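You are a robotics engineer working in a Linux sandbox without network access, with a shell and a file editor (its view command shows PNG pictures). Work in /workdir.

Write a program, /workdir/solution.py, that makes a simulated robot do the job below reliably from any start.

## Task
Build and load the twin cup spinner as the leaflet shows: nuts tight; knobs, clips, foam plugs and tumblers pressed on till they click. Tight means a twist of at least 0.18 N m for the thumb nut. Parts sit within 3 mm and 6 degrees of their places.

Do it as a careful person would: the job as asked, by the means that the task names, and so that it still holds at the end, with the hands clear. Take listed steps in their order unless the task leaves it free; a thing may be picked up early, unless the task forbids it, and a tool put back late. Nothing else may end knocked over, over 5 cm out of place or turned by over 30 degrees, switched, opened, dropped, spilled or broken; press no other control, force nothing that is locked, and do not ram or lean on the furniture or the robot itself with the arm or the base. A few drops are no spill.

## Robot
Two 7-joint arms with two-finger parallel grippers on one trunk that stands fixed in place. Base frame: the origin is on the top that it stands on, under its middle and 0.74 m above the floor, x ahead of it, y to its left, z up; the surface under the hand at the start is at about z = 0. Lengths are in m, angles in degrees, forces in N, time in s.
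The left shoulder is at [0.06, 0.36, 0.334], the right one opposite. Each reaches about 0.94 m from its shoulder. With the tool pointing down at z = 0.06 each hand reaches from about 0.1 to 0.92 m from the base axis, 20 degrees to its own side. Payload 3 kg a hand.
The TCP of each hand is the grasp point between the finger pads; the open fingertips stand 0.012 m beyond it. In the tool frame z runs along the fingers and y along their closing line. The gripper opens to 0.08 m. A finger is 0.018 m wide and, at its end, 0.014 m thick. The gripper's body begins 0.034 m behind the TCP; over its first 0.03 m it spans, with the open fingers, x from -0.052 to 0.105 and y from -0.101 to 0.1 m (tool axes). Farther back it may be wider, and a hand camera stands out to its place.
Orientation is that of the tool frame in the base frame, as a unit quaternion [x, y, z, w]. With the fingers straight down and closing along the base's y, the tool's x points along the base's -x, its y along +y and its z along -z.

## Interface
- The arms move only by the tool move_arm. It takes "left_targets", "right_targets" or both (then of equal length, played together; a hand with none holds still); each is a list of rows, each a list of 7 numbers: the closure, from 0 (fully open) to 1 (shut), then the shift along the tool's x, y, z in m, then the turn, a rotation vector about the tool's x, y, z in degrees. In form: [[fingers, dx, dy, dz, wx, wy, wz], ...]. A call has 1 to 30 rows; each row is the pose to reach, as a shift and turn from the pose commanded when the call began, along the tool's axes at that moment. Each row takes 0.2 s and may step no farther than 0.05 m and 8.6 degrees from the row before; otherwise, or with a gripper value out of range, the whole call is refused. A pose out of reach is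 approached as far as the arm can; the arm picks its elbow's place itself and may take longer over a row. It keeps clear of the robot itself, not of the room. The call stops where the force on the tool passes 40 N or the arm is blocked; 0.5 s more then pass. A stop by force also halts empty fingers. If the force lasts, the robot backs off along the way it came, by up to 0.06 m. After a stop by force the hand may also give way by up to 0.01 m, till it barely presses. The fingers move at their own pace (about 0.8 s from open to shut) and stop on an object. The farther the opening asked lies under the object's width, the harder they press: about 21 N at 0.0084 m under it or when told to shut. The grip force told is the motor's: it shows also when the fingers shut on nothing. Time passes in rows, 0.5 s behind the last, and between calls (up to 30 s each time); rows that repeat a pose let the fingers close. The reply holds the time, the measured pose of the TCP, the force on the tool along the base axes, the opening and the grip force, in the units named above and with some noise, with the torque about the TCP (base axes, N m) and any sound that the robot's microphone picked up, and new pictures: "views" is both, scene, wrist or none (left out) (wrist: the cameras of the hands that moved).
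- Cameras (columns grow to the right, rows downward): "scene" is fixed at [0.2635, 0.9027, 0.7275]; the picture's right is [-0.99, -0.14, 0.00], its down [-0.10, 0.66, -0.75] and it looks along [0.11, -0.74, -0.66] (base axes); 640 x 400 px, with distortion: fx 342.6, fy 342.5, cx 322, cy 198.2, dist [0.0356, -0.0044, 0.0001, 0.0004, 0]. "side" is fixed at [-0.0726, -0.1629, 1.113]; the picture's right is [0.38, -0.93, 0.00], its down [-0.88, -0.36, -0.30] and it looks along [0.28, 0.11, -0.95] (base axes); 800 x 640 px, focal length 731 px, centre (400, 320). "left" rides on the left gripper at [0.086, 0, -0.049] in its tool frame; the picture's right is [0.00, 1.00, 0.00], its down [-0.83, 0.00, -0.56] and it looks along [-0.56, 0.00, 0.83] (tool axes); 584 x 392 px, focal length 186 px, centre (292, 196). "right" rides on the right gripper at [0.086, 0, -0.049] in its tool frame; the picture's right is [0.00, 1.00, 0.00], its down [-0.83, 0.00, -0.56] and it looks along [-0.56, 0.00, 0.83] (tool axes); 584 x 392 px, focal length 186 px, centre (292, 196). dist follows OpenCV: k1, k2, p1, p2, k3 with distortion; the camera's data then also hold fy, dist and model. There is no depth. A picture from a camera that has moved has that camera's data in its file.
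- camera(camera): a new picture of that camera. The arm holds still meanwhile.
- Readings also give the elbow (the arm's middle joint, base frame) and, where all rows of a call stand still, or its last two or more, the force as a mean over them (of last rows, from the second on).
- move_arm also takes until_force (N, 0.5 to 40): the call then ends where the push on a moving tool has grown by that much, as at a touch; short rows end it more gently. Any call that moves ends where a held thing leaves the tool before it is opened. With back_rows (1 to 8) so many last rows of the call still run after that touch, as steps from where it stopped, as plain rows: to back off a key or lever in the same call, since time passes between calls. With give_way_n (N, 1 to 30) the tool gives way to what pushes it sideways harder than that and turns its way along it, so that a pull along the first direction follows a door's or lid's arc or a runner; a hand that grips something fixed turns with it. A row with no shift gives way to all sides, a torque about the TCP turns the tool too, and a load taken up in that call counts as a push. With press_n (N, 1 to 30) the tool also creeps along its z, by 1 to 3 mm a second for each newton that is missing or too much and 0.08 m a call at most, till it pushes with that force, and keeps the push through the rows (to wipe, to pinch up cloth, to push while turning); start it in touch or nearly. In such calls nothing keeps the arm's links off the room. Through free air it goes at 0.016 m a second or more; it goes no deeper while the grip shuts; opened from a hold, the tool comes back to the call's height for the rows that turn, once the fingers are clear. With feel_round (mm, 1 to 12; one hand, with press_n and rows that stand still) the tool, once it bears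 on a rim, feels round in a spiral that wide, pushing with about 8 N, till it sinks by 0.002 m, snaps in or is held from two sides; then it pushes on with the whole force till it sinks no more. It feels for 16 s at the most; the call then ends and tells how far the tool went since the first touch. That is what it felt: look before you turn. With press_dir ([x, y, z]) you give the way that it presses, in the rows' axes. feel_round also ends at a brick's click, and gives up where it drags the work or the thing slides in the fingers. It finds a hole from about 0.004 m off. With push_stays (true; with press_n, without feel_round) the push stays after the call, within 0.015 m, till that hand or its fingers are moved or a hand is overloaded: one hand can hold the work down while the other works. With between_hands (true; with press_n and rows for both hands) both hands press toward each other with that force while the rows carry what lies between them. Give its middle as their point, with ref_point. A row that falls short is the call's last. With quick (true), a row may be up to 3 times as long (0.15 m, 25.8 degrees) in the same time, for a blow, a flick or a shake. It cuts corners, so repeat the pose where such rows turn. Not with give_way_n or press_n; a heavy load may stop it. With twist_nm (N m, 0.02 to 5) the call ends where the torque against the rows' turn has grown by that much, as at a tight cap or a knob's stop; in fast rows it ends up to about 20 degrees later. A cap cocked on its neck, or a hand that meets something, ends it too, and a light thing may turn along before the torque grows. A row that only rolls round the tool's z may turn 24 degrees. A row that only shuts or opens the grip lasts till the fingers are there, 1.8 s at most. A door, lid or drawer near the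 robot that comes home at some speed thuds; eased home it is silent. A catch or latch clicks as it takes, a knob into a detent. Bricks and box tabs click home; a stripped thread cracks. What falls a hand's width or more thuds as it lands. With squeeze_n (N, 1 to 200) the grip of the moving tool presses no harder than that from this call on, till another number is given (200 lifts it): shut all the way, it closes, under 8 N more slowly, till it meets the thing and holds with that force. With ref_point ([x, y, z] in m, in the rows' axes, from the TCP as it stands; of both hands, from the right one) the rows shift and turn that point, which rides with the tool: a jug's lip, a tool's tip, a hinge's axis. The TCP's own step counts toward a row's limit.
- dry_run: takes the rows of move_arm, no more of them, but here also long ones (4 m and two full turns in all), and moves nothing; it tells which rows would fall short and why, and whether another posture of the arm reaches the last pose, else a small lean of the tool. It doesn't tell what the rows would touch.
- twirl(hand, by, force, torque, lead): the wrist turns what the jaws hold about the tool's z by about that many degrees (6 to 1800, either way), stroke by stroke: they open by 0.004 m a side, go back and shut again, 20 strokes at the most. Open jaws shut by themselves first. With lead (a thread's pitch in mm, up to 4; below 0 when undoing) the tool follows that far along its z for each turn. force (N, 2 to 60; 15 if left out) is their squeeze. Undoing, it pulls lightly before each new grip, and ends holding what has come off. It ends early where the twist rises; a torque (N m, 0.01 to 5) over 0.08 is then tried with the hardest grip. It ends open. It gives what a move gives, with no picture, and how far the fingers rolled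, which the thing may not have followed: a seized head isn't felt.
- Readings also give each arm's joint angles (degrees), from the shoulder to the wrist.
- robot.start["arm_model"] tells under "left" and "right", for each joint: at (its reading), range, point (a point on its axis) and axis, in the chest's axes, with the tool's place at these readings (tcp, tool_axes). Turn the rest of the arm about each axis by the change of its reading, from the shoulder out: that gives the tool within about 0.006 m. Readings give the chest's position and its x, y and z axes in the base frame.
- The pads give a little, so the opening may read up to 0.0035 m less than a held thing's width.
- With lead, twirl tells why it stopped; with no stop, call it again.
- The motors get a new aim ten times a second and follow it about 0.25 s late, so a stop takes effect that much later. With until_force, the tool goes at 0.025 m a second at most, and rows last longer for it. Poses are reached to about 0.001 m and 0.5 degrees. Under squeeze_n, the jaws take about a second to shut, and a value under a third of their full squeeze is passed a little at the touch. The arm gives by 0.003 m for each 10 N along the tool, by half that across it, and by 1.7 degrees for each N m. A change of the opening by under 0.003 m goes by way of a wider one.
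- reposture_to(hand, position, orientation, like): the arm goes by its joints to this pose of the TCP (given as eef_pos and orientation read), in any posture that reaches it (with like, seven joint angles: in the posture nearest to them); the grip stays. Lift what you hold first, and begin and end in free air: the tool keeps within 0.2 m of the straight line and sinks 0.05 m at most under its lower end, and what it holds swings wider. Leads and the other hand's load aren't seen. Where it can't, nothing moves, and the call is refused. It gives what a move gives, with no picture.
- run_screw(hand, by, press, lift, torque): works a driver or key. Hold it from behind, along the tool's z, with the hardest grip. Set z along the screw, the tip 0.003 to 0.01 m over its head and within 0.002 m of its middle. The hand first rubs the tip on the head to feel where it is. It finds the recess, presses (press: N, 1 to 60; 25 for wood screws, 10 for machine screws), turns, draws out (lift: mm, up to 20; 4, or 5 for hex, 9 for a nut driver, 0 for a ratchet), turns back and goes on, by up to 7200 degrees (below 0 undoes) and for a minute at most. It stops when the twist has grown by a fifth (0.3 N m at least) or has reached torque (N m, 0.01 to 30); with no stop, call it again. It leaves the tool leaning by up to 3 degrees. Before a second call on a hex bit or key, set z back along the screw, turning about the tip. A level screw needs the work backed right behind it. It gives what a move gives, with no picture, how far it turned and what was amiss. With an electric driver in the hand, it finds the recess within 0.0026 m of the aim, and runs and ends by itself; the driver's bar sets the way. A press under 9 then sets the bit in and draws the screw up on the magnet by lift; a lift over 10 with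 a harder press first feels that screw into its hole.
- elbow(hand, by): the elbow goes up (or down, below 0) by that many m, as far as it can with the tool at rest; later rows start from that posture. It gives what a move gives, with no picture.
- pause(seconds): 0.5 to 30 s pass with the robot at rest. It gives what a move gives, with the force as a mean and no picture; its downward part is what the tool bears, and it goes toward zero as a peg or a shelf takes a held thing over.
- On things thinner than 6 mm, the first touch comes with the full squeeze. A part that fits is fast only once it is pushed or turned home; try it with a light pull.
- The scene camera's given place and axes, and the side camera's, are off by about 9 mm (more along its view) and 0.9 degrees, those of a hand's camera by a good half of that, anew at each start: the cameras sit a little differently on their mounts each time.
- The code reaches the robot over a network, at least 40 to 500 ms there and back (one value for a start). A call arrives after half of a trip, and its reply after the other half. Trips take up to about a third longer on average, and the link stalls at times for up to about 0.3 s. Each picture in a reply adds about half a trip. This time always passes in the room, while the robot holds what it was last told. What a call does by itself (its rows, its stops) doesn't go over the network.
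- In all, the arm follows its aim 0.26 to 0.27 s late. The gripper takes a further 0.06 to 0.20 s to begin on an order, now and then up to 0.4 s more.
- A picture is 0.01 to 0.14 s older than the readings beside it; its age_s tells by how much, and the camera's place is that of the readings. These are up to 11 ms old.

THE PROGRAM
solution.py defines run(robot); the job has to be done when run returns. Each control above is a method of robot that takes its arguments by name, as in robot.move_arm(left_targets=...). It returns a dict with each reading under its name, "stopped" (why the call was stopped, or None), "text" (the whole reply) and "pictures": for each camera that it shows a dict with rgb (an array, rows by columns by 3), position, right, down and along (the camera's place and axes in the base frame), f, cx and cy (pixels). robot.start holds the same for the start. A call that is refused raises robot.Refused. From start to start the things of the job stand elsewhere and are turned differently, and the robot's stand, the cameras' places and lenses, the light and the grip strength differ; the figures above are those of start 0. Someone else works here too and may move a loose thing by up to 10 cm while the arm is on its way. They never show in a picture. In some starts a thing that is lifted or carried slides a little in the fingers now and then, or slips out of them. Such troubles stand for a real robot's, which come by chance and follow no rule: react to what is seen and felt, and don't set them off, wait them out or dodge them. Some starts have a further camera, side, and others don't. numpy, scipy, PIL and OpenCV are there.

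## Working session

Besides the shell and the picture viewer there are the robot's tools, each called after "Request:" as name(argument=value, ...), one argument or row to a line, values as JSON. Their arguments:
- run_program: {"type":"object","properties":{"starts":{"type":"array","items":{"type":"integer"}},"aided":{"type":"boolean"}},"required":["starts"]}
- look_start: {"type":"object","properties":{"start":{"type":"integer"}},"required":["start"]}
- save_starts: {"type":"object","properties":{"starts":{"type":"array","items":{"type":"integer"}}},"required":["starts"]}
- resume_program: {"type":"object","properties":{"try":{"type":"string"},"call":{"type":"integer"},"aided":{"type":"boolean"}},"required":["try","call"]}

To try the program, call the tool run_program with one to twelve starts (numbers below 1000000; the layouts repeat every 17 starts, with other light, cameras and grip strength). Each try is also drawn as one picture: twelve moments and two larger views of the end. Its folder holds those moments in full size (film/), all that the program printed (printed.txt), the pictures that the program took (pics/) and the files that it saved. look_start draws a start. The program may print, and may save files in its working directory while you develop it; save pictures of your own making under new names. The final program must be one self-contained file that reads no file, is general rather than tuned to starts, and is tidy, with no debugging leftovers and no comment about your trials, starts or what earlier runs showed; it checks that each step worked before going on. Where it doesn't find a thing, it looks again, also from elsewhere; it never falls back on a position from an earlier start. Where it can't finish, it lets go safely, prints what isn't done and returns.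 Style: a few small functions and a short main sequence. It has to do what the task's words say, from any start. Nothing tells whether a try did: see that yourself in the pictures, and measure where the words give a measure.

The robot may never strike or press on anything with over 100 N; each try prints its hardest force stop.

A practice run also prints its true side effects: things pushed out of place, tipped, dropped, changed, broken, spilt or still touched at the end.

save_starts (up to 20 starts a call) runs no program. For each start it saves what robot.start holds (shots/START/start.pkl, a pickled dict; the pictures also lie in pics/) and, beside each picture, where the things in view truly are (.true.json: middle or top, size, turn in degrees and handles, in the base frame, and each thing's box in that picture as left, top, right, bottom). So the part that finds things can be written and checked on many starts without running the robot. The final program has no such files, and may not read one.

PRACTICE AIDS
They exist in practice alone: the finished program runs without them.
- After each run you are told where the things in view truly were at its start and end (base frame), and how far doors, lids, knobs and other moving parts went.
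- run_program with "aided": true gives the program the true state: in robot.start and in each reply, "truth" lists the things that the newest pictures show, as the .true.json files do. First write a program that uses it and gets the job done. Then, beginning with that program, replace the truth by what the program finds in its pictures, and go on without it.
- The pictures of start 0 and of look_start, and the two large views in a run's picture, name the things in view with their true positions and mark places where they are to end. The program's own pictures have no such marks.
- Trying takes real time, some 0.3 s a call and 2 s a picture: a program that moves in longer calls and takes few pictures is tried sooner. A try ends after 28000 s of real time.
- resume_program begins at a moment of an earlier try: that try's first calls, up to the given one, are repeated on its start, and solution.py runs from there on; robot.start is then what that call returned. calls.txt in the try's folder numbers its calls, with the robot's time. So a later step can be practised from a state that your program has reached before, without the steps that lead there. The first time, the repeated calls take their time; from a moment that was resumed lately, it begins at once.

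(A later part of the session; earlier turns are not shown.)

```bash
cd /workdir; cat src/00*.py src/10_geom.py src/20_parts.py src/25_kinds.py
```

```text
"""Builds and loads the twin cup spinner. Lengths are in mm, angles in degrees, poses are 4 x 4 matrices."""
import itertools
import re
from functools import cached_property

import cv2
import numpy as np
from numpy.linalg import inv, norm
from scipy.spatial.distance import cdist
from scipy.spatial.transform import Rotation

cv2.setNumThreads(1)
X, Y, Z = np.eye(3)
FAR = 40.0  # clearances beyond this don't matter
TRIES = 6
RANDOM = np.random.default_rng(0)


class Trouble(Exception):
    """A step did not work out."""


# ---------------------------------------------------------------- geometry

def pose(shift=(0, 0, 0), turn=(0, 0, 0)):
    """The pose with this shift and rotation vector."""
    result = np.eye(4)
    result[:3, :3], result[:3, 3] = cv2.Rodrigues(np.radians(turn, dtype=float))[0], shift
    return result


def axes_pose(origin, x, z):
    return np.vstack([np.column_stack([x, np.cross(z, x), z, origin]), [0, 0, 0, 1]])


def turn_about(point, turn):
    return pose(point, turn) @ pose(-np.asarray(point, float))


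def turn_of(frame):
    return np.degrees(Rotation.from_matrix(frame[..., :3, :3]).as_rotvec())


def apply(frame, points):
    """Points carried by a pose, or by each of several."""
    return points @ np.swapaxes(frame[..., :3, :3], -1, -2) + frame[..., None, :3, 3]


def unit(vector):
    return vector / np.maximum(norm(vector, axis=-1, keepdims=True), 1e-9)


def blend(first, last, share):
    return pose(share * (last - first)[:3, 3]) @ first @ pose(turn=share * turn_of(inv(first) @ last))


def between(first, last, step, turn_step):
    """Evenly spaced poses that lead from first to last."""
    count = int(max(norm((last - first)[:3, 3]) / step, norm(turn_of(inv(first) @ last)) / turn_step)) + 1
    return [blend(first, last, k / count) for k in range(1, count + 1)]


class Solid:
    """A box whose edges along one axis may be rounded; fully rounded, it is a cylinder."""

    def __init__(self, x, y, z, radius=0.0, axis=2, colour=None):
        low, high = np.array([span if np.ndim(span) else (-span, span) for span in (x, y, z)], float).T
        self.centre, self.half, self.radius, self.colour = (low + high) / 2, (high - low) / 2, radius, colour
        self.order = [(axis + 1) % 3, (axis + 2) % 3, axis]
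        self.u, self.v, self.w = np.eye(3)[self.order]
        self.length = self.half[axis]
        self.core = (self.half - radius) * (self.u + self.v)

    def distance(self, points):
        u, v, w = (abs(points[..., k] - self.centre[k]) - self.half[k] for k in self.order)
        u, v = u + self.radius, v + self.radius
        side = np.hypot(np.maximum(u, 0), np.maximum(v, 0)) + np.minimum(np.maximum(u, v), 0) - self.radius
        return np.hypot(np.maximum(side, 0), np.maximum(w, 0)) + np.minimum(np.maximum(side, w), 0)

    def outward(self, angles):
        """Side normals at these angles (radians) and the outline's points that belong to them."""
        normals = np.outer(np.cos(angles), self.u) + np.outer(np.sin(angles), self.v)
        return normals, self.centre + np.sign(normals) * self.core + self.radius * normals

    def outline(self, step):
        """Points and tangents round the middle cross-section."""
        corners = self.outward((np.arange(64) + 0.5) * np.pi / 32)[1]
        sides = np.roll(corners, -1, 0) - corners
        ends = np.cumsum(norm(sides, axis=1))
        count = max(int(ends[-1] / step), 8)
        along = (np.arange(count) + 0.5) * ends[-1] / count
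        k = np.searchsorted(ends, along)
        return corners[k] + sides[k] - unit(sides[k]) * (ends[k] - along)[:, None], unit(sides[k])

    def skin(self, step):
        """Points all over the surface."""
        loop = np.vstack([self.outline(step)[0], self.outward(np.pi / 4 * np.arange(1, 8, 2))[1]])
        heights = np.linspace(-self.length, self.length, int(2 * self.length / step) + 2)
        spans = [np.linspace(-h, h, int(2 * h / step) + 2)[1:-1] for h in self.half[self.order[:2]]]
        cap = self.centre + np.reshape([a * self.u + b * self.v for a, b in itertools.product(*spans)], (-1, 3))
        cap = cap[self.distance(cap) < 0]
        return np.vstack([loop + h * self.w for h in heights] + [cap + h * self.w for h in heights[[0, -1]]])

    def creases(self, step):
        """Points and tangents along the sharp edges."""
        loop, tangents = self.outline(step)
        lines = [(loop + h * self.w, tangents) for h in (-self.length, self.length)]
        return lines + (self.uprights(np.pi / 4 * np.arange(1, 8, 2), step) if not self.radius else [])

    def limbs(self, eye, step):
        """Points and tangents along the two lines where the rounded side turns away from the eye."""
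        angles = (np.arange(180) + 0.5) * np.pi / 90
        normals, points = self.outward(angles)
        facing = ((eye - points) * normals).sum(1) > 0
        return self.uprights(angles[facing != np.roll(facing, 1)], step) if self.radius else []

    def uprights(self, angles, step):
        heights = np.linspace(-self.length, self.length, int(2 * self.length / step) + 2)[1:-1, None]
        return [(foot + heights * self.w, np.tile(self.w, (len(heights), 1))) for foot in self.outward(angles)[1]]

    @cached_property
    def faces(self):
        normals, points = self.outward(np.linspace(0, 2 * np.pi, 24 if self.radius else 4, endpoint=False))
        offsets = np.r_[(normals * points).sum(1), self.length + np.array([1, -1]) * (self.centre @ self.w)]
        return np.vstack([normals, self.w, -self.w]), offsets - 0.1 - 0.009 * self.radius

    def hides(self, points, eye):
        normals, offsets = self.faces
        slope = normals @ (eye - points).T + 1e-9
        crossing = (offsets[:, None] - normals @ points.T) / slope
        return np.where(slope < 0, crossing, 0).max(0) < np.where(slope > 0, crossing, 1).min(0)


def cylinder(radius, span, axis=2, at=(0, 0), colour=None):
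    spans = [(c - radius, c + radius) for c in at]
    spans.insert(axis, span)
    return Solid(*spans, radius, axis, colour)


class Shape:
    """A union of solids."""

    def __init__(self, *solids, step=10.0):
        self.solids, self.step = solids, step
        low = np.min([s.centre - s.half for s in solids], 0)
        high = np.max([s.centre + s.half for s in solids], 0)
        self.centre, self.size = (low + high) / 2, high - low
        self.corners = np.array(list(itertools.product(*zip(low, high))))

    def distance(self, points):
        return np.min([s.distance(points) for s in self.solids], 0)

    def hides(self, points, eye):
        return np.any([s.hides(points, eye) for s in self.solids], 0)

    @cached_property
    def skin(self):
        points = np.vstack([s.skin(self.step) for s in self.solids])
        return points[self.distance(points) > -0.2]

    @cached_property
    def patches(self):
        """For each colour, points on the surface, away from the edges."""
        found = {}
        for solid in self.solids:
            if solid.colour not in (None, 'steel') and np.sort(solid.half)[1] > 3:
                points = solid.skin(self.step / 2)
                inner = (abs(points - solid.centre) < solid.half - 1.5).sum(1) >= 2 - bool(solid.radius)
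                found.setdefault(solid.colour, []).append(points[inner & (self.distance(points) > -0.2)])
        return [(colour, RANDOM.permutation(np.vstack(points))[:150]) for colour, points in found.items()]

    @cached_property
    def creases(self):
        """For each solid, its sharp edges without the seams where it runs flush into a like one."""
        found = []
        for solid in self.solids:
            points, tangents = map(np.vstack, zip(*solid.creases(self.step / 3)))
            across = unit(np.cross(tangents, (0.3, 0.5, 0.8)))
            ring = [points + 0.3 * (np.cos(a) * across + np.sin(a) * np.cross(tangents, across))
                    for a in np.arange(12) * np.pi / 6]
            alike = Shape(*(s for s in self.solids if s.colour == solid.colour))
            sharp = ~np.isin((alike.distance(np.array(ring)) < 0).sum(0), (5, 6, 7, 12))
            found.append((points[sharp], tangents[sharp]))
        return found

    def edges(self, eye):
        """Points and tangents of the edges that a camera at this point can tell apart.

        Black shows only its outline, a thin blue wall only its lit rim, any other thin solid only its outline."""
        lines = [(*line, np.full(len(line[0]), k)) for k, solid in enumerate(self.solids)
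                 for line in [self.creases[k]] + solid.limbs(eye, self.step / 3)]
        points, tangents, owner = map(np.concatenate, zip(*lines))
        seen = ~self.hides(points, eye)
        points, tangents, owner = points[seen], tangents[seen], owner[seen]
        beyond, plain = points + 200 * unit(points - eye), np.ones(len(points), bool)
        black = np.array([solid.colour == 'black' for solid in self.solids])[owner]
        for k, solid in enumerate(self.solids):
            which = black if solid.colour == 'black' else owner == k
            if solid.colour == 'black' or norm(eye - solid.centre) > 70 * solid.half.min():
                plain[which] &= solid.hides(points[which], beyond[which]) == (solid.colour == 'blue')
        return points[plain], tangents[plain]


class Thing:
    """A shape that stands somewhere in the room. Its riders keep their places on it when it moves."""

    def __init__(self, name, shape, place=None):
        self.name, self.shape, self.riders, self.pose = name, shape, [], place

    @property
    def pose(self):
        return self._pose

    @pose.setter
    def pose(self, place):
        self._pose = place
        for rider in self.riders:
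            rider.pose = place @ rider.place

    @property
    def centre(self):
        return apply(self.pose, self.shape.centre)[0]


def clearance(points, things, radii=0.0):
    """For each row of points, how far the balls round them stay from the things."""
    flat = points.reshape(-1, 3)
    radii = np.broadcast_to(radii, points.shape[:-1]).ravel()
    best, reach = np.full(len(flat), FAR), FAR + radii.max()
    low, high = flat.min(0) - reach, flat.max(0) + reach
    for thing in things:
        corners = apply(thing.pose, thing.shape.corners)
        first, last = corners.min(0), corners.max(0)
        if (first < high).all() and (last > low).all():
            near = np.flatnonzero(flat[:, 2] < last[2] + reach)
            near = near[((flat[near] > first - reach) & (flat[near] < last + reach)).all(1)]
            distance = thing.shape.distance(apply(inv(thing.pose), flat[near])) - radii[near]
            best[near] = np.minimum(best[near], distance)
    return best.reshape(points.shape[:-1]).min(-1)


# ---------------------------------------------------------------- the kit

def mirrored(*spans):
    """A span and its mirror image."""
    return [(low, high) for a, b in spans for low, high in ((a, b), (-b, -a))]


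STUDS = np.array([(-170, -60, 0), (-170, 60, 0), (-15, 0, 0)], float)


def plate_shape():
    solids = [Solid(190, 100, (0, 7), colour='gold')]
    solids += [cylinder(3, (7, 20), at=stud[:2], colour='steel') for stud in STUDS]
    for lane, side in itertools.product((-60, 60), (-1, 1)):
        for x, y, length, width in ((-115, 26.5 * side, 25, 2), (-15 + 14.5 * side, 0, 2, 16),
                                    (100 + 73 * side, 0, 2, 12), (100, 30 * side, 50, 2)):
            solids.append(Solid((x - length, x + length), (lane + y - width, lane + y + width), (7, 10), colour='black'))
    return Shape(*solids, step=18.0)


def arm_shape(colour):
    return Shape(Solid((-85, -63), 6, 6, colour='steel'), cylinder(11, (-63, 85), 0, colour='white'),
                 cylinder(15, (10.5, 18.5), 0, colour=colour))


PLATE = plate_shape()
MOTOR = Shape(Solid((-62, 32), 24, (0, 4), colour='gold'), Solid((-6.5, 36), 23, (4, 85), 2, colour='gold'),
              cylinder(3, (85, 96), at=(14, 0), colour='steel'), cylinder(13, (36, 62), 0, (0, 62), 'steel'))
BRIDGE = Shape(Solid(12, 83, (0, 4), colour='gold'),
               *(Solid(12, y, (4, 28), colour='gold') for y in mirrored((37.5, 83))),
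               *(Solid(12, y, (28, 34), colour='gold') for y in mirrored((42.5, 78))),
               *(Solid(4, y, (34, 42), colour='steel') for y in mirrored((52, 68))))
NUT = Shape(cylinder(8.3, (0, 8)), cylinder(12.8, (8, 20.3), colour='red'), step=7.0)
KNOB = Shape(cylinder(10.6, (0, 18), colour='black'), step=7.0)
SADDLE = Shape(Solid(12, 18, (0, 14.5), colour='white'),
               *(Solid(12, y, (14.5, 30), colour='white') for y in mirrored((11.5, 18))), step=8.0)
CLIP = Shape(Solid(12, 23, (46, 53), colour='black'),
             *(Solid(12, y, (0, 46), colour='black') for y in mirrored((19, 23))), step=8.0)
TRAY = Shape(Solid(69, 26, (0, 2), colour='blue'),
             *(Solid(66, y, (0, 16), colour='blue') for y in mirrored((24.5, 27))),
             *(Solid(x, 23, (0, 16), colour='blue') for x in mirrored((67.5, 70))))
ARMS = {colour: arm_shape(colour) for colour in ('green', 'pink')}
PLUGS = {colour: Shape(cylinder(23, (0, 126), colour=colour), step=12.0) for colour in ('green', 'pink')}
TUMBLERS = {colour: Shape(cylinder(26.5, (0, 130), colour=colour), step=12.0) for colour in ('white', 'black')}

WALL = Shape(Solid((8, 2000), 2000, (0, 2000)))
RACK = Shape(Solid(58, 50, (0, 8)), *(Solid(x, 50, (0, 24)) for x in mirrored((38, 52))))
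LEAFLET = Shape(Solid((0, 4), 211, (7, 103)), Solid((-0.5, 0), (-185, -54), (19, 87), colour='gold'), step=24.0)
LEAFLET_STAND = Shape(Solid((0, 12), 212, (0, 308)), Solid((0, 130), 170, (0, 308)))
LEAN = pose(turn=31 * Y)

class Grasp:
    """The tool's pose in a part's frame, the part's width there, and a cost for being less than ideal."""

    def __init__(self, tool, width, cost):
        self.tool, self.width, self.cost = tool, width, cost


def grasps(points, width, closing=Y, pitches=range(-45, 46, 15), ideal=0, cost=0):
    """Grasps at some points, the best first, pitched about the closing line, with the camera on either side."""
    return [Grasp(pose(point, pitch * closing) @ axes_pose(np.zeros(3), side * np.cross(Z, closing), -Z), width,
                  cost + 6 * k + 0.3 * abs(pitch - ideal))
            for k, point in enumerate(points) for pitch in pitches for side in (1, -1)]


class Kind:
    """A kind of part: how it looks, how it is held and how it goes on."""

    def __init__(self, shape, likeness, folds, holds, entry, force, clicks=False, rest=np.eye(4)):
        self.shape, self.likeness, self.folds, self.rests = shape, likeness, folds, [rest]
        self.entry, self.force, self.clicks = np.array(entry, float), force, clicks
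        self.grasps = holds[::2] if folds == ROUND else holds
        self.turns = np.array([pose(turn=360 * k / folds * Z) for k in range(folds)])


def sleeve_grasps(width, top):
    tilts = (-90, -75, -60, -45, -30, 30, 45, 60, 75, 90)
    holds = grasps([(0, 0, top - depth) for depth in (45, 28, 14)], width, pitches=tilts)
    for hold in holds:
        hold.cost = 0.2 * (hold.tool[2, 3] - top + 45)
    return holds


ROUND = 24
NUT_TRAVEL = 6.7  # how far a nut runs down its stud
TIGHT = 0.23  # N m
DRAG_LEVER = 200  # how far from its middle the plate rubs on the bench
KINDS = {
    'motor': Kind(MOTOR, 0.67, 1, grasps([(14, 0, 70), (14, 0, 76)], 48)
                  + grasps([(14, y, z) for y, z in ((16, 33), (-16, 33), (22, 82), (-22, 82), (0, 88.5))], 44, X,
                           range(-75, 76, 15), cost=80), (0, 0, 17), 8),
    'bridge': Kind(BRIDGE, 0.6, 2, grasps([(0, 60, 22)], 46) + grasps([(0, 60, 22)], 24, X, cost=60), (0, 0, 17), 8),
    'nut': Kind(NUT, 0.85, ROUND, grasps([(0, 0, 18), (0, 0, 21.5)], 25.5, pitches=range(-63, 64, 9)), (0, 0, 7.5), 4),
    'knob': Kind(KNOB, 0.9, ROUND, grasps([(0, 0, 16), (0, 0, 19), (0, 0, 22)], 21), (0, 0, 13), 12, True),
    'saddle': Kind(SADDLE, 0.45, 2, grasps([(0, 0, 21), (0, 0, 26)], 36)[::2]
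                   + grasps([(0, 0, 17), (0, 14, 24), (0, -14, 24)], 24, X, cost=50)[::2], (0, 0, 11), 8),
    'tray': Kind(TRAY, 0.8, 2, grasps([(0, 0, 17.5), (0, 0, 20.5), (25, 0, 20.5), (-25, 0, 20.5)], 54)[::2],
                 (0, 0, 7), 6),
    'clip': Kind(CLIP, 0.76, 2, grasps([(0, 0, 44)], 46)[::2]
                 + grasps([(0, 0, 59.5), (0, 19, 55), (0, -19, 55)], 24, X, cost=80)[::2], (0, 0, 48), 12, True),
    **{f'{colour} arm': Kind(shape, 0.52, 1, grasps([(70, 0, 0), (76, 0, 0)], 22, pitches=range(-60, 61, 15))
                             + grasps([(14.5, 0, 0)], 30, cost=40), (26, 0, 0), 6, rest=pose(27 * Z))
       for colour, shape in ARMS.items()},
    **{f'{colour} plug': Kind(shape, 0.84, ROUND, sleeve_grasps(46, 128), (71, 0, 0), 12, True)
       for colour, shape in PLUGS.items()},
    **{f'{colour} tumbler': Kind(shape, likeness, ROUND, sleeve_grasps(53, 130), (122, 0, 0), 12, True)
       for (colour, shape), likeness in zip(TUMBLERS.items(), (0.58, 0.9))},
}


SEARCH_ORDER = ('motor', 'bridge', 'nut', 'clip', 'knob', 'saddle', 'green plug', 'pink plug', 'black tumbler', 'tray',
                'green arm', 'pink arm', 'white tumbler')


def leaflet_steps():
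    """The kinds of the parts and their places on the plate, in the leaflet's order."""
    def pair(kinds, x, z, turn=0 * Y):
        return [(kind, pose((x, lane, z), turn)) for kind, lane in zip(kinds, (60, -60))]

    return (pair(['motor'] * 2, -124, 7) + [('bridge', pose((-15, 0, 7)))]
            + pair(['nut'] * 2, -170, 10 + NUT_TRAVEL) + [('nut', pose((-15, 0, 10 + NUT_TRAVEL)))]
            + pair(['knob'] * 2, -110, 93) + pair(['saddle'] * 2, -15, 41) + pair(['tray'] * 2, 100, 7)
            + pair(['green arm', 'pink arm'], 1, 68) + pair(['clip'] * 2, -15, 35)
            + pair(['green plug', 'pink plug'], 20, 68, 90 * Y)
            + pair(['white tumbler', 'black tumbler'], 31, 68, 90 * Y))


class Part(Thing):
    """A part of the kit. Once fitted, it has a place on the plate; while astray, it is not where its pose says."""

    def __init__(self, name):
        super().__init__(name, KINDS[name].shape)
        self.kind, self.place, self.astray = KINDS[name], None, Truecat: 'src/00*.py': No such file or directory
```

```bash
cd /workdir; cat src/30_kin.py src/40_arm.py
```

```text
# ---------------------------------------------------------------- the arms' geometry

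CAMERA = pose((86, 0, -49), (-26.76, -26.76, 87.09))  # a hand camera's nominal mount
PALM = Shape(Solid(23, 102, (-62, -34), 8), Solid(32, 104, (-132, -62), 20),
             Solid((76, 106), 16, (-72, -34)), Solid((25, 85), 10, (-100, -60)),
             Solid((-53, -25), 15, (-95, -46)), step=14.0)
FINGER = np.array([(x, y, z) for z, half, thick in ((12, 9, 14), (4, 9, 14), (-4, 9, 14), (-10, 9.5, 18), (-16, 10, 22),
                                                    (-22, 10.5, 26.5), (-30, 10.5, 26.5))
                   for x in (-half, 0, half) for y in (0, thick / 2, thick)])
HAND_BALLS, HAND_RADIUS = np.array([(0, -70, -80), (0, 0, -80), (0, 70, -80), (70, 0, -65), (0, 0, -20)], float), 42.0


def hand_points(gap):
    finger = FINGER + gap / 2 * Y
    return np.vstack([PALM.skin, finger, finger * (1, -1, 1)])


def spin(axis, angles):
    """Rotation matrices about one axis."""
    cross, angles = np.cross(np.eye(3), axis), np.radians(angles)[..., None, None]
    return np.eye(3) + np.sin(angles) * cross + (1 - np.cos(angles)) * (cross @ cross)


def rotate(matrices, vectors):
    return (matrices @ vectors[..., None])[..., 0]


def angle_about(axis, first, second):
    along = (first @ axis) * (second @ axis)
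    return np.degrees(np.arctan2(np.cross(first, second) @ axis, (first * second).sum(-1) - along))


def two_turns(outer, inner, first, second, sign):
    """The angles about two square axes that carry one vector to another; NaN where there are none."""
    a, b = second @ outer, first @ inner
    with np.errstate(invalid='ignore'):
        c = sign * np.sqrt((first * first).sum(-1) - a * a - b * b)
    middle = a[..., None] * outer + b[..., None] * inner + c[..., None] * np.cross(outer, inner)
    return angle_about(outer, middle, second), angle_about(inner, first, middle)


class Linkage:
    """The kinematics of one arm."""

    def __init__(self, start, name):
        model = start['arm_model'][name]
        chest = axes_pose(1000 * np.array(start['chest position']), *np.array(start['chest axes'])[[0, 2]])
        self.zero, (self.low, self.high) = np.array(model['at']), np.array(model['range']).T
        self.points = apply(chest, 1000 * np.array(model['point']))
        self.axes = unit(np.array(model['axis']) @ chest[:3, :3].T)
        self.tool = chest @ axes_pose(1000 * np.array(model['tcp']), *np.array(model['tool_axes'])[[0, 2]])

    def forward(self, postures):
        """The tool's poses and the joints' points and axes."""
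        frames, step = np.tile(np.eye(4), (2, len(postures), 1, 1))
        points, axes = np.zeros((2, len(postures), 7, 3))
        for j, (point, axis) in enumerate(zip(self.points, self.axes)):
            points[:, j], axes[:, j] = apply(frames, point[None])[:, 0], frames[:, :3, :3] @ axis
            step[:, :3, :3] = spin(axis, postures[:, j] - self.zero[j])
            step[:, :3, 3] = point - step[:, :3, :3] @ point
            frames = frames @ step
        return frames @ self.tool, points, axes

    def balls(self, postures):
        """The tool's poses, and centres and radii of balls that cover the arm from the shoulder to the hand."""
        tools, points, axes = self.forward(postures)
        shoulder, upper, elbow, wrist = (points[:, j] for j in (1, 2, 3, 5))
        forearm = axes[:, 4] * ((elbow - wrist) * axes[:, 4]).sum(1, keepdims=True)
        balls = [(shoulder + side * 65 * axes[:, 1], 66) for side in (-1, 1)]
        balls += [(shoulder + t * (upper - shoulder), 65) for t in (0.3, 0.55, 0.8)]
        balls += [(wrist + t * forearm, 62) for t in (0.85, 0.65)]
        for side in (-1, 1):
            balls += [(elbow + side * 58 * axes[:, 3], 62), (wrist + side * 55 * axes[:, 5], 62)]
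            balls += [(wrist + t * forearm + side * 60 * axes[:, 5], 48) for t in (0.45, 0.22)]
        balls += [(tools[:, :3, 3] - back * tools[:, :3, 2], 52) for back in (245, 200, 155)]
        return tools, np.stack([b[0] for b in balls], 1), np.array([b[1] for b in balls], float)

    def slack(self, postures):
        return np.minimum(postures - self.low, self.high - postures).min(-1)

    def postures(self, tools, step=12.0):
        """Postures that reach these poses, on every branch and for many angles of the last joint, and whose they are."""
        a, (shoulder, elbow, wrist, last) = self.axes, self.points[[1, 3, 5, 6]]
        which, q7, side = (v.ravel() for v in np.meshgrid(
            np.arange(len(tools)), np.arange(self.low[6] + 5, self.high[6], step) - self.zero[6], (-1, 1)))
        motion, undo = (np.asarray(tools) @ inv(self.tool))[which], spin(a[6], -q7)
        turned = motion[:, :3, :3] @ undo
        back = shoulder - motion[:, :3, 3] - rotate(motion[:, :3, :3], last + undo @ (wrist - last))
        lower, upper = wrist - elbow, shoulder - elbow
        with np.errstate(invalid='ignore'):
            bend = np.degrees(np.arccos((lower @ lower + upper @ upper - (back * back).sum(1))
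                                        / (2 * norm(lower) * norm(upper))))
        now = angle_about(a[3], upper, lower)
        q4 = np.sign(now) * bend - now
        q5, q6 = two_turns(a[4], a[5], rotate(turned.swapaxes(1, 2), back), spin(a[3], -q4) @ upper - lower, side)
        rest, found = turned @ (spin(a[3], q4) @ spin(a[4], q5) @ spin(a[5], q6)).swapaxes(1, 2), []
        for flip in (-1, 1):
            q1, q2 = two_turns(a[0], a[1], np.tile(a[2], (len(q7), 1)), rest @ a[2], flip)
            q3 = angle_about(a[2], a[1], rotate((spin(a[0], q1) @ spin(a[1], q2)).swapaxes(1, 2), rest @ a[1]))
            found.append((np.column_stack([q1, q2, q3, q4, q5, q6, q7]) + self.zero - self.low) % 360 + self.low)
        found = np.vstack(found)
        within = self.slack(found) > 4
        return found[within], np.tile(which, 2)[within]

    def jacobians(self, postures):
        """The tool's poses, and how it shifts and turns with each joint; a degree counts as 5 mm."""
        tools, points, axes = self.forward(postures)
        return tools, np.dstack([np.cross(axes, tools[:, None, :3, 3] - points) * np.pi / 180, 5 * axes])

    def agility(self, postures):
        """How readily the tool moves in its worst direction: zero in a singular posture, about two in a good one."""
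        return np.linalg.svd(self.jacobians(postures)[1], compute_uv=False)[:, -1]

    def track(self, postures, paths):
        """How each posture changes, by the least joint motion, along its path of tool poses; NaN where it can't."""
        trail = [postures]
        for tools in np.swapaxes(paths, 0, 1):
            for _ in range(3):
                now, jacobian = self.jacobians(postures)
                error = np.c_[(tools - now)[:, :3, 3], 5 * turn_of(tools[:, :3, :3] @ now[:, :3, :3].swapaxes(1, 2))]
                weights = np.linalg.solve(jacobian.swapaxes(1, 2) @ jacobian + 0.02 * np.eye(6), error[..., None])
                postures = postures + np.clip(jacobian @ weights, -25, 25)[..., 0]
            trail.append(np.where(norm(error, axis=1, keepdims=True) < 3, postures, np.nan))
        return np.stack(trail, 1)

    def strain(self, postures):
        """A cost for cramped, stretched or twisted postures."""
        cramped = 2.5 * np.maximum(18 - self.slack(postures), 0) + 1.5 * np.maximum(55 - postures[..., 3], 0)
        return cramped + abs(postures) @ (0.05, 0, 0.15, 0, 0.15, 0, 0)


def distance_in_joints(first, second):
    return 0.2 * abs(first - second).max(-1) + 0.05 * abs(first - second).sum(-1)


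# ---------------------------------------------------------------- moving the arms

OPEN = 80.0
BASE = Shape(Solid((-150, 76), 92, (0, 25), 70), Solid((-130, 70), 70, (0, 140), 68), cylinder(60, (0, 334)))
KEEP_OFF = Shape(Solid((-174, 100), 116, (0, 49), 94), Solid((-154, 94), 94, (0, 164), 92), cylinder(84, (0, 334)))
MAST = Shape(cylinder(24, (0, 830)), Solid((-40, 120), 70, (740, 950)))
MAST_FOOT = Shape(Solid((-95, 85), 34, (60, 105), 10), cylinder(50, (0, 60), at=(10, 0)))


class Cell:
    """The robot, its last readings and all that is known to stand round it."""

    def __init__(self, robot):
        self.robot, self.reading = robot, robot.start
        self.arms = [Arm(self, name) for name in ('left', 'right')]
        self.fixtures = [Thing('bench', Shape(Solid(3000, 3000, (-500, 0))), pose()),
                         Thing('mast', MAST, pose((10, 0, 90), -13 * Y)), Thing('mast', MAST_FOOT, pose())]
        self.fixtures += [Thing(name, shape, pose(arm.points[1] * (1, 1, 0)))
                          for arm in self.arms for name, shape in (('base', BASE), ('keep off', KEEP_OFF))]
        self.room, self.parts, self.plate = {}, [], Thing('plate', PLATE)
        self.plate.kind = Kind(PLATE, 1, 1, [], 0 * Z, 0)
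        self.attempt, self.failures = None, []  # the tool's pose at the present piece of work, and at those that failed

    def obstacles(self, *but):
        held = [arm.load for arm in self.arms] + [part for part in self.parts if part.astray]
        return [thing for thing in (*self.fixtures, *self.room.values(), self.plate, *self.parts)
                if thing.pose is not None and thing not in but and thing not in held]

    def standing(self, *but):
        """The obstacles that stand on the bench and are as large as their shapes."""
        return [thing for thing in self.obstacles(*but) if thing.name not in ('bench', 'wall', 'unseen', 'keep off')]

    def choose_homes(self):
        """Picks for each arm a high posture to wait in, turned outward as far as the walls allow."""
        homes = np.array([(-turn, -25, 0, 115, 0, 85, 0) for turn in (75, 50, 25, 0)], float)
        for arm in self.arms:
            arm.home = homes[np.argmax(np.r_[arm.body_room(homes[:-1]) > 30, True])]

    def call(self, control, **arguments):
        try:
            self.reading = getattr(self.robot, control)(**arguments)
        except self.robot.Refused as refusal:
            raise Trouble(f'{control} was refused: {refusal}') from None
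        return self.reading


class Arm(Linkage):
    def __init__(self, cell, name):
        super().__init__(cell.reading, name)
        self.cell, self.name, self.mount, self.closure = cell, name, CAMERA, 0.0
        self.load, self.hold, self.held_gap = None, None, 0  # what the hand holds, its pose in the tool frame, its width
        self.imprint, self.misses = None, 0  # how the load looked at first; how often it has missed its place
        self.home, self.trail = None, []  # the posture to wait in; the poses that lead back to free air

    def read(self, key):
        return np.array(self.cell.reading[f'{self.name}_{key}'])

    @property
    def other(self):
        return next(arm for arm in self.cell.arms if arm is not self)

    @property
    def posture(self):
        return self.read('joint angles')

    @property
    def gap(self):
        return 1000 * self.read('finger_gap')

    @property
    def pose(self):
        return pose(1000 * self.read('eef_pos'), Rotation.from_quat(self.read('orientation')).as_rotvec(degrees=True))

    def body_room(self, postures, other=None):
        """How far the arm, its hand aside, stays from the room and from the other arm in the given posture."""
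        tools, balls, radii = self.balls(postures)
        room = clearance(balls[:, 4:], self.cell.obstacles(), radii[4:])
        hand = apply(tools, HAND_BALLS)
        folded = (norm(hand[:, :, None] - balls[:, None, :7], axis=-1) - radii[:7] - HAND_RADIUS).min((1, 2))
        room = np.minimum(room, folded)
        if other is not None:
            tool, theirs, sizes = self.other.balls(other[None])
            ours, theirs = np.hstack([balls, hand]), np.vstack([theirs[0], apply(tool[0], HAND_BALLS)])
            hands = np.full(len(HAND_BALLS), HAND_RADIUS)
            apart = cdist(ours.reshape(-1, 3), theirs) - np.r_[sizes, hands]
            room = np.minimum(room, (apart.min(1).reshape(len(ours), -1) - np.r_[radii, hands]).min(1) - 10)
        return room

    def room(self, postures, other=None):
        """How far the arm, its hand and its load stay from everything else."""
        points = hand_points(self.gap)[::3]
        if self.load:
            points = np.vstack([points, apply(self.hold, self.load.shape.skin[::2])])
        hand = clearance(apply(self.forward(postures)[0], points), self.cell.obstacles())
        return np.minimum(hand, self.body_room(postures, self.other.posture if other is None else other))

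    def route(self, goal, margin=22.0):
        """Postures that lead clear of everything from the present one to the goal."""
        ends = np.array([self.posture, goal])
        slack = np.minimum(self.room(ends) - 2, margin)

        def free(first, last):
            steps = np.linspace(first, last, int(abs(last - first).max() / 2.5) + 3)
            needed = np.min(slack + 0.6 * abs(steps[:, None] - ends).max(-1), 1).clip(max=margin)
            return all((self.room(steps[k::n]) >= needed[k::n]).all() for k, n in ((2, 6), (0, 1)))

        if free(*ends):
            return [goal]
        trees = [[[end]] for end in ends]
        for spread in (10, 25, 45, 70):
            shares = RANDOM.uniform(0, 1, (150, 1))
            vias = ends[0] + shares * (goal - ends[0]) + RANDOM.normal(0, spread, (150, 7))
            vias = vias.clip(self.low + 12, self.high - 12)
            vias = vias[self.room(vias) > margin + 5]
            for via in vias[np.argsort(norm(vias[:, None] - ends, axis=-1).sum(1))][:20]:
                nearest = [sorted(tree, key=lambda way: len(way) * 60 + norm(way[-1] - via))[:2] for tree in trees]
                ways = [next((way + [via] for way in near if free(way[-1], via)), None) for near in nearest]
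                if all(ways):
                    return ways[0][1:] + ways[1][-2::-1]
                for tree, way in zip(trees, ways):
                    tree += [way] if way else []
        raise Trouble(f'no free way for the {self.name} arm')

    def travel(self, goal, tool=None):
        """Goes by the joints to a posture, ending exactly on the tool's pose if one is given."""
        stops, last = [], self.posture
        for via in self.route(goal):
            stops, last = stops + self.legs(last, via), via
        for stop in stops:
            self.swing(stop, tool if stop is stops[-1] else None)
            if abs(self.posture - stop).max() > 25:
                raise Trouble(f'the {self.name} arm took another posture')

    def swing(self, goal, tool=None):
        """One leg by the joints; the stretches where that is refused, as near the other arm, go by rows."""
        vias = np.linspace(self.posture, goal, int(abs(goal - self.posture).max() / 15) + 2)[1:]
        stops = list(zip(vias, self.forward(vias)[0]))
        stops[-1] = stops[-1] if tool is None else (goal, tool)
        while stops:
            reached = next((k for k in reversed(range(len(stops))) if self.reposture(*stops[k])), None)
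            if reached is None:
                self.slide(stops[0][1], 15)
            del stops[:(reached or 0) + 1]

    def reposture(self, posture, tool):
        try:
            reply = self.cell.call('reposture_to', hand=self.name, position=(tool[:3, 3] / 1000).tolist(),
                                   orientation=Rotation.from_matrix(tool[:3, :3]).as_quat().tolist(), like=posture.tolist())
        except Trouble:
            return None
        return self.checked(reply)

    def legs(self, first, last):
        """Splits a move by the joints until the tool keeps near a straight line in each leg."""
        path = self.forward(np.linspace(first, last, 7))[0][:, :3, 3]
        bulge, sag = norm(path - np.linspace(*path[[0, -1]], 7), axis=1).max(), path[[0, -1], 2].min() - path[:, 2].min()
        if bulge < 120 and sag < 25 and abs(last - first).max() < 130:
            return [last]
        return self.legs(first, (first + last) / 2) + self.legs((first + last) / 2, last)

    def checked(self, reply):
        if reply['stopped']:
            raise Trouble(f"the {self.name} arm stopped: {reply['stopped']}")
        return reply

    def play(self, tools, closures=None, start=None, **options):
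        """Runs the tool through poses in one call; start is the commanded pose, if that isn't the measured one."""
        steps = inv(self.pose if start is None else start) @ np.array(tools)
        closures = closures or [self.closure] * len(tools)
        rows, self.closure = np.c_[closures, steps[:, :3, 3] / 1000, turn_of(steps)], closures[-1]
        return self.cell.call('move_arm', **{f'{self.name}_targets': rows.tolist()}, **options)

    def slide(self, tool, step=25.0, **options):
        """Moves the tool along a straight line; tells whether it got there without a touch."""
        for _ in range(3):
            reply = self.play(between(self.pose, tool, step, 7.0)[:28], **options)
            if reply['stopped'] and 'until_force' in options:
                return False
            self.checked(reply)
            if norm((tool - self.pose)[:3, 3]) < 3.5 and norm(turn_of(inv(self.pose) @ tool)) < 2.5:
                return True
        raise Trouble(f'the {self.name} arm fell short')

    def still(self, rows=1, **options):
        """Rows without any shift, for the fingers or for pressing."""
        targets = [[self.closure] + [0.0] * 6] * rows
        return self.cell.call('move_arm', **{f'{self.name}_targets': targets}, **options)

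    def jaws(self, gap, **options):
        self.closure = float(np.clip(1 - gap / OPEN, 0, 1))
        return self.still(**options)

    def best_posture(self, tools, margin=25.0):
        """Of all ways to reach one of these poses, the roomy one that is nearest: its cost, the posture, the pose."""
        postures, which = self.postures(tools)
        cost = self.strain(postures) + distance_in_joints(postures, self.posture)
        order = np.argsort(cost)[:300]
        for chunk in np.array_split(order, len(order) // 30 + 1) if len(order) else ():
            for k in chunk[self.room(postures[chunk], self.other.home) > margin]:
                return cost[k], postures[k], tools[which[k]]
        return np.inf, None, None

    def ways(self, paths, costs, groups):
        """The best ways to run through paths of tool poses: their costs, first postures and paths' numbers."""
        postures, which = self.postures(paths[:, 0])
        rank = costs[which] + self.strain(postures)
        for key, most in ((which, 6), (groups[which], 40)):
            rank[rank_within(key, rank) >= most] = np.inf
        best = np.argsort(rank)[:min(np.isfinite(rank).sum(), 500)]
        trails, which = self.track(postures[best], paths[which[best], 1:]), which[best]
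        good = self.slack(trails).min(1) > 3
        if not good.any():
            return [], [], which[good]
        trails, which = trails[good], which[good]
        room = self.body_room(trails[:, 1::2].reshape(-1, 7), self.other.home).reshape(len(which), -1).min(1)
        cost = costs[which] + self.strain(trails).max(1) + 2 * np.maximum(25 - room, 0)
        cost += 0.2 * abs(np.diff(trails, axis=1)).max((1, 2))
        cost += 70 * np.maximum(1.3 - np.minimum(self.agility(trails[:, 3]), self.agility(trails[:, -1])), 0)
        return cost[room > 4], trails[room > 4, 0], which[room > 4]

    def go(self, posture, tool):
        self.other.park()
        self.travel(posture, tool)

    def park(self):
        if abs(self.posture - self.home).max() > 12:
            self.travel(self.home)


def rank_within(groups, costs):
    """For each entry, how many of its group cost less."""
    order, ranks = np.lexsort((costs, groups)), np.zeros(len(costs), int)
    ranks[order] = np.arange(len(costs)) - np.searchsorted(groups[order], groups[order])
    return ranks
```

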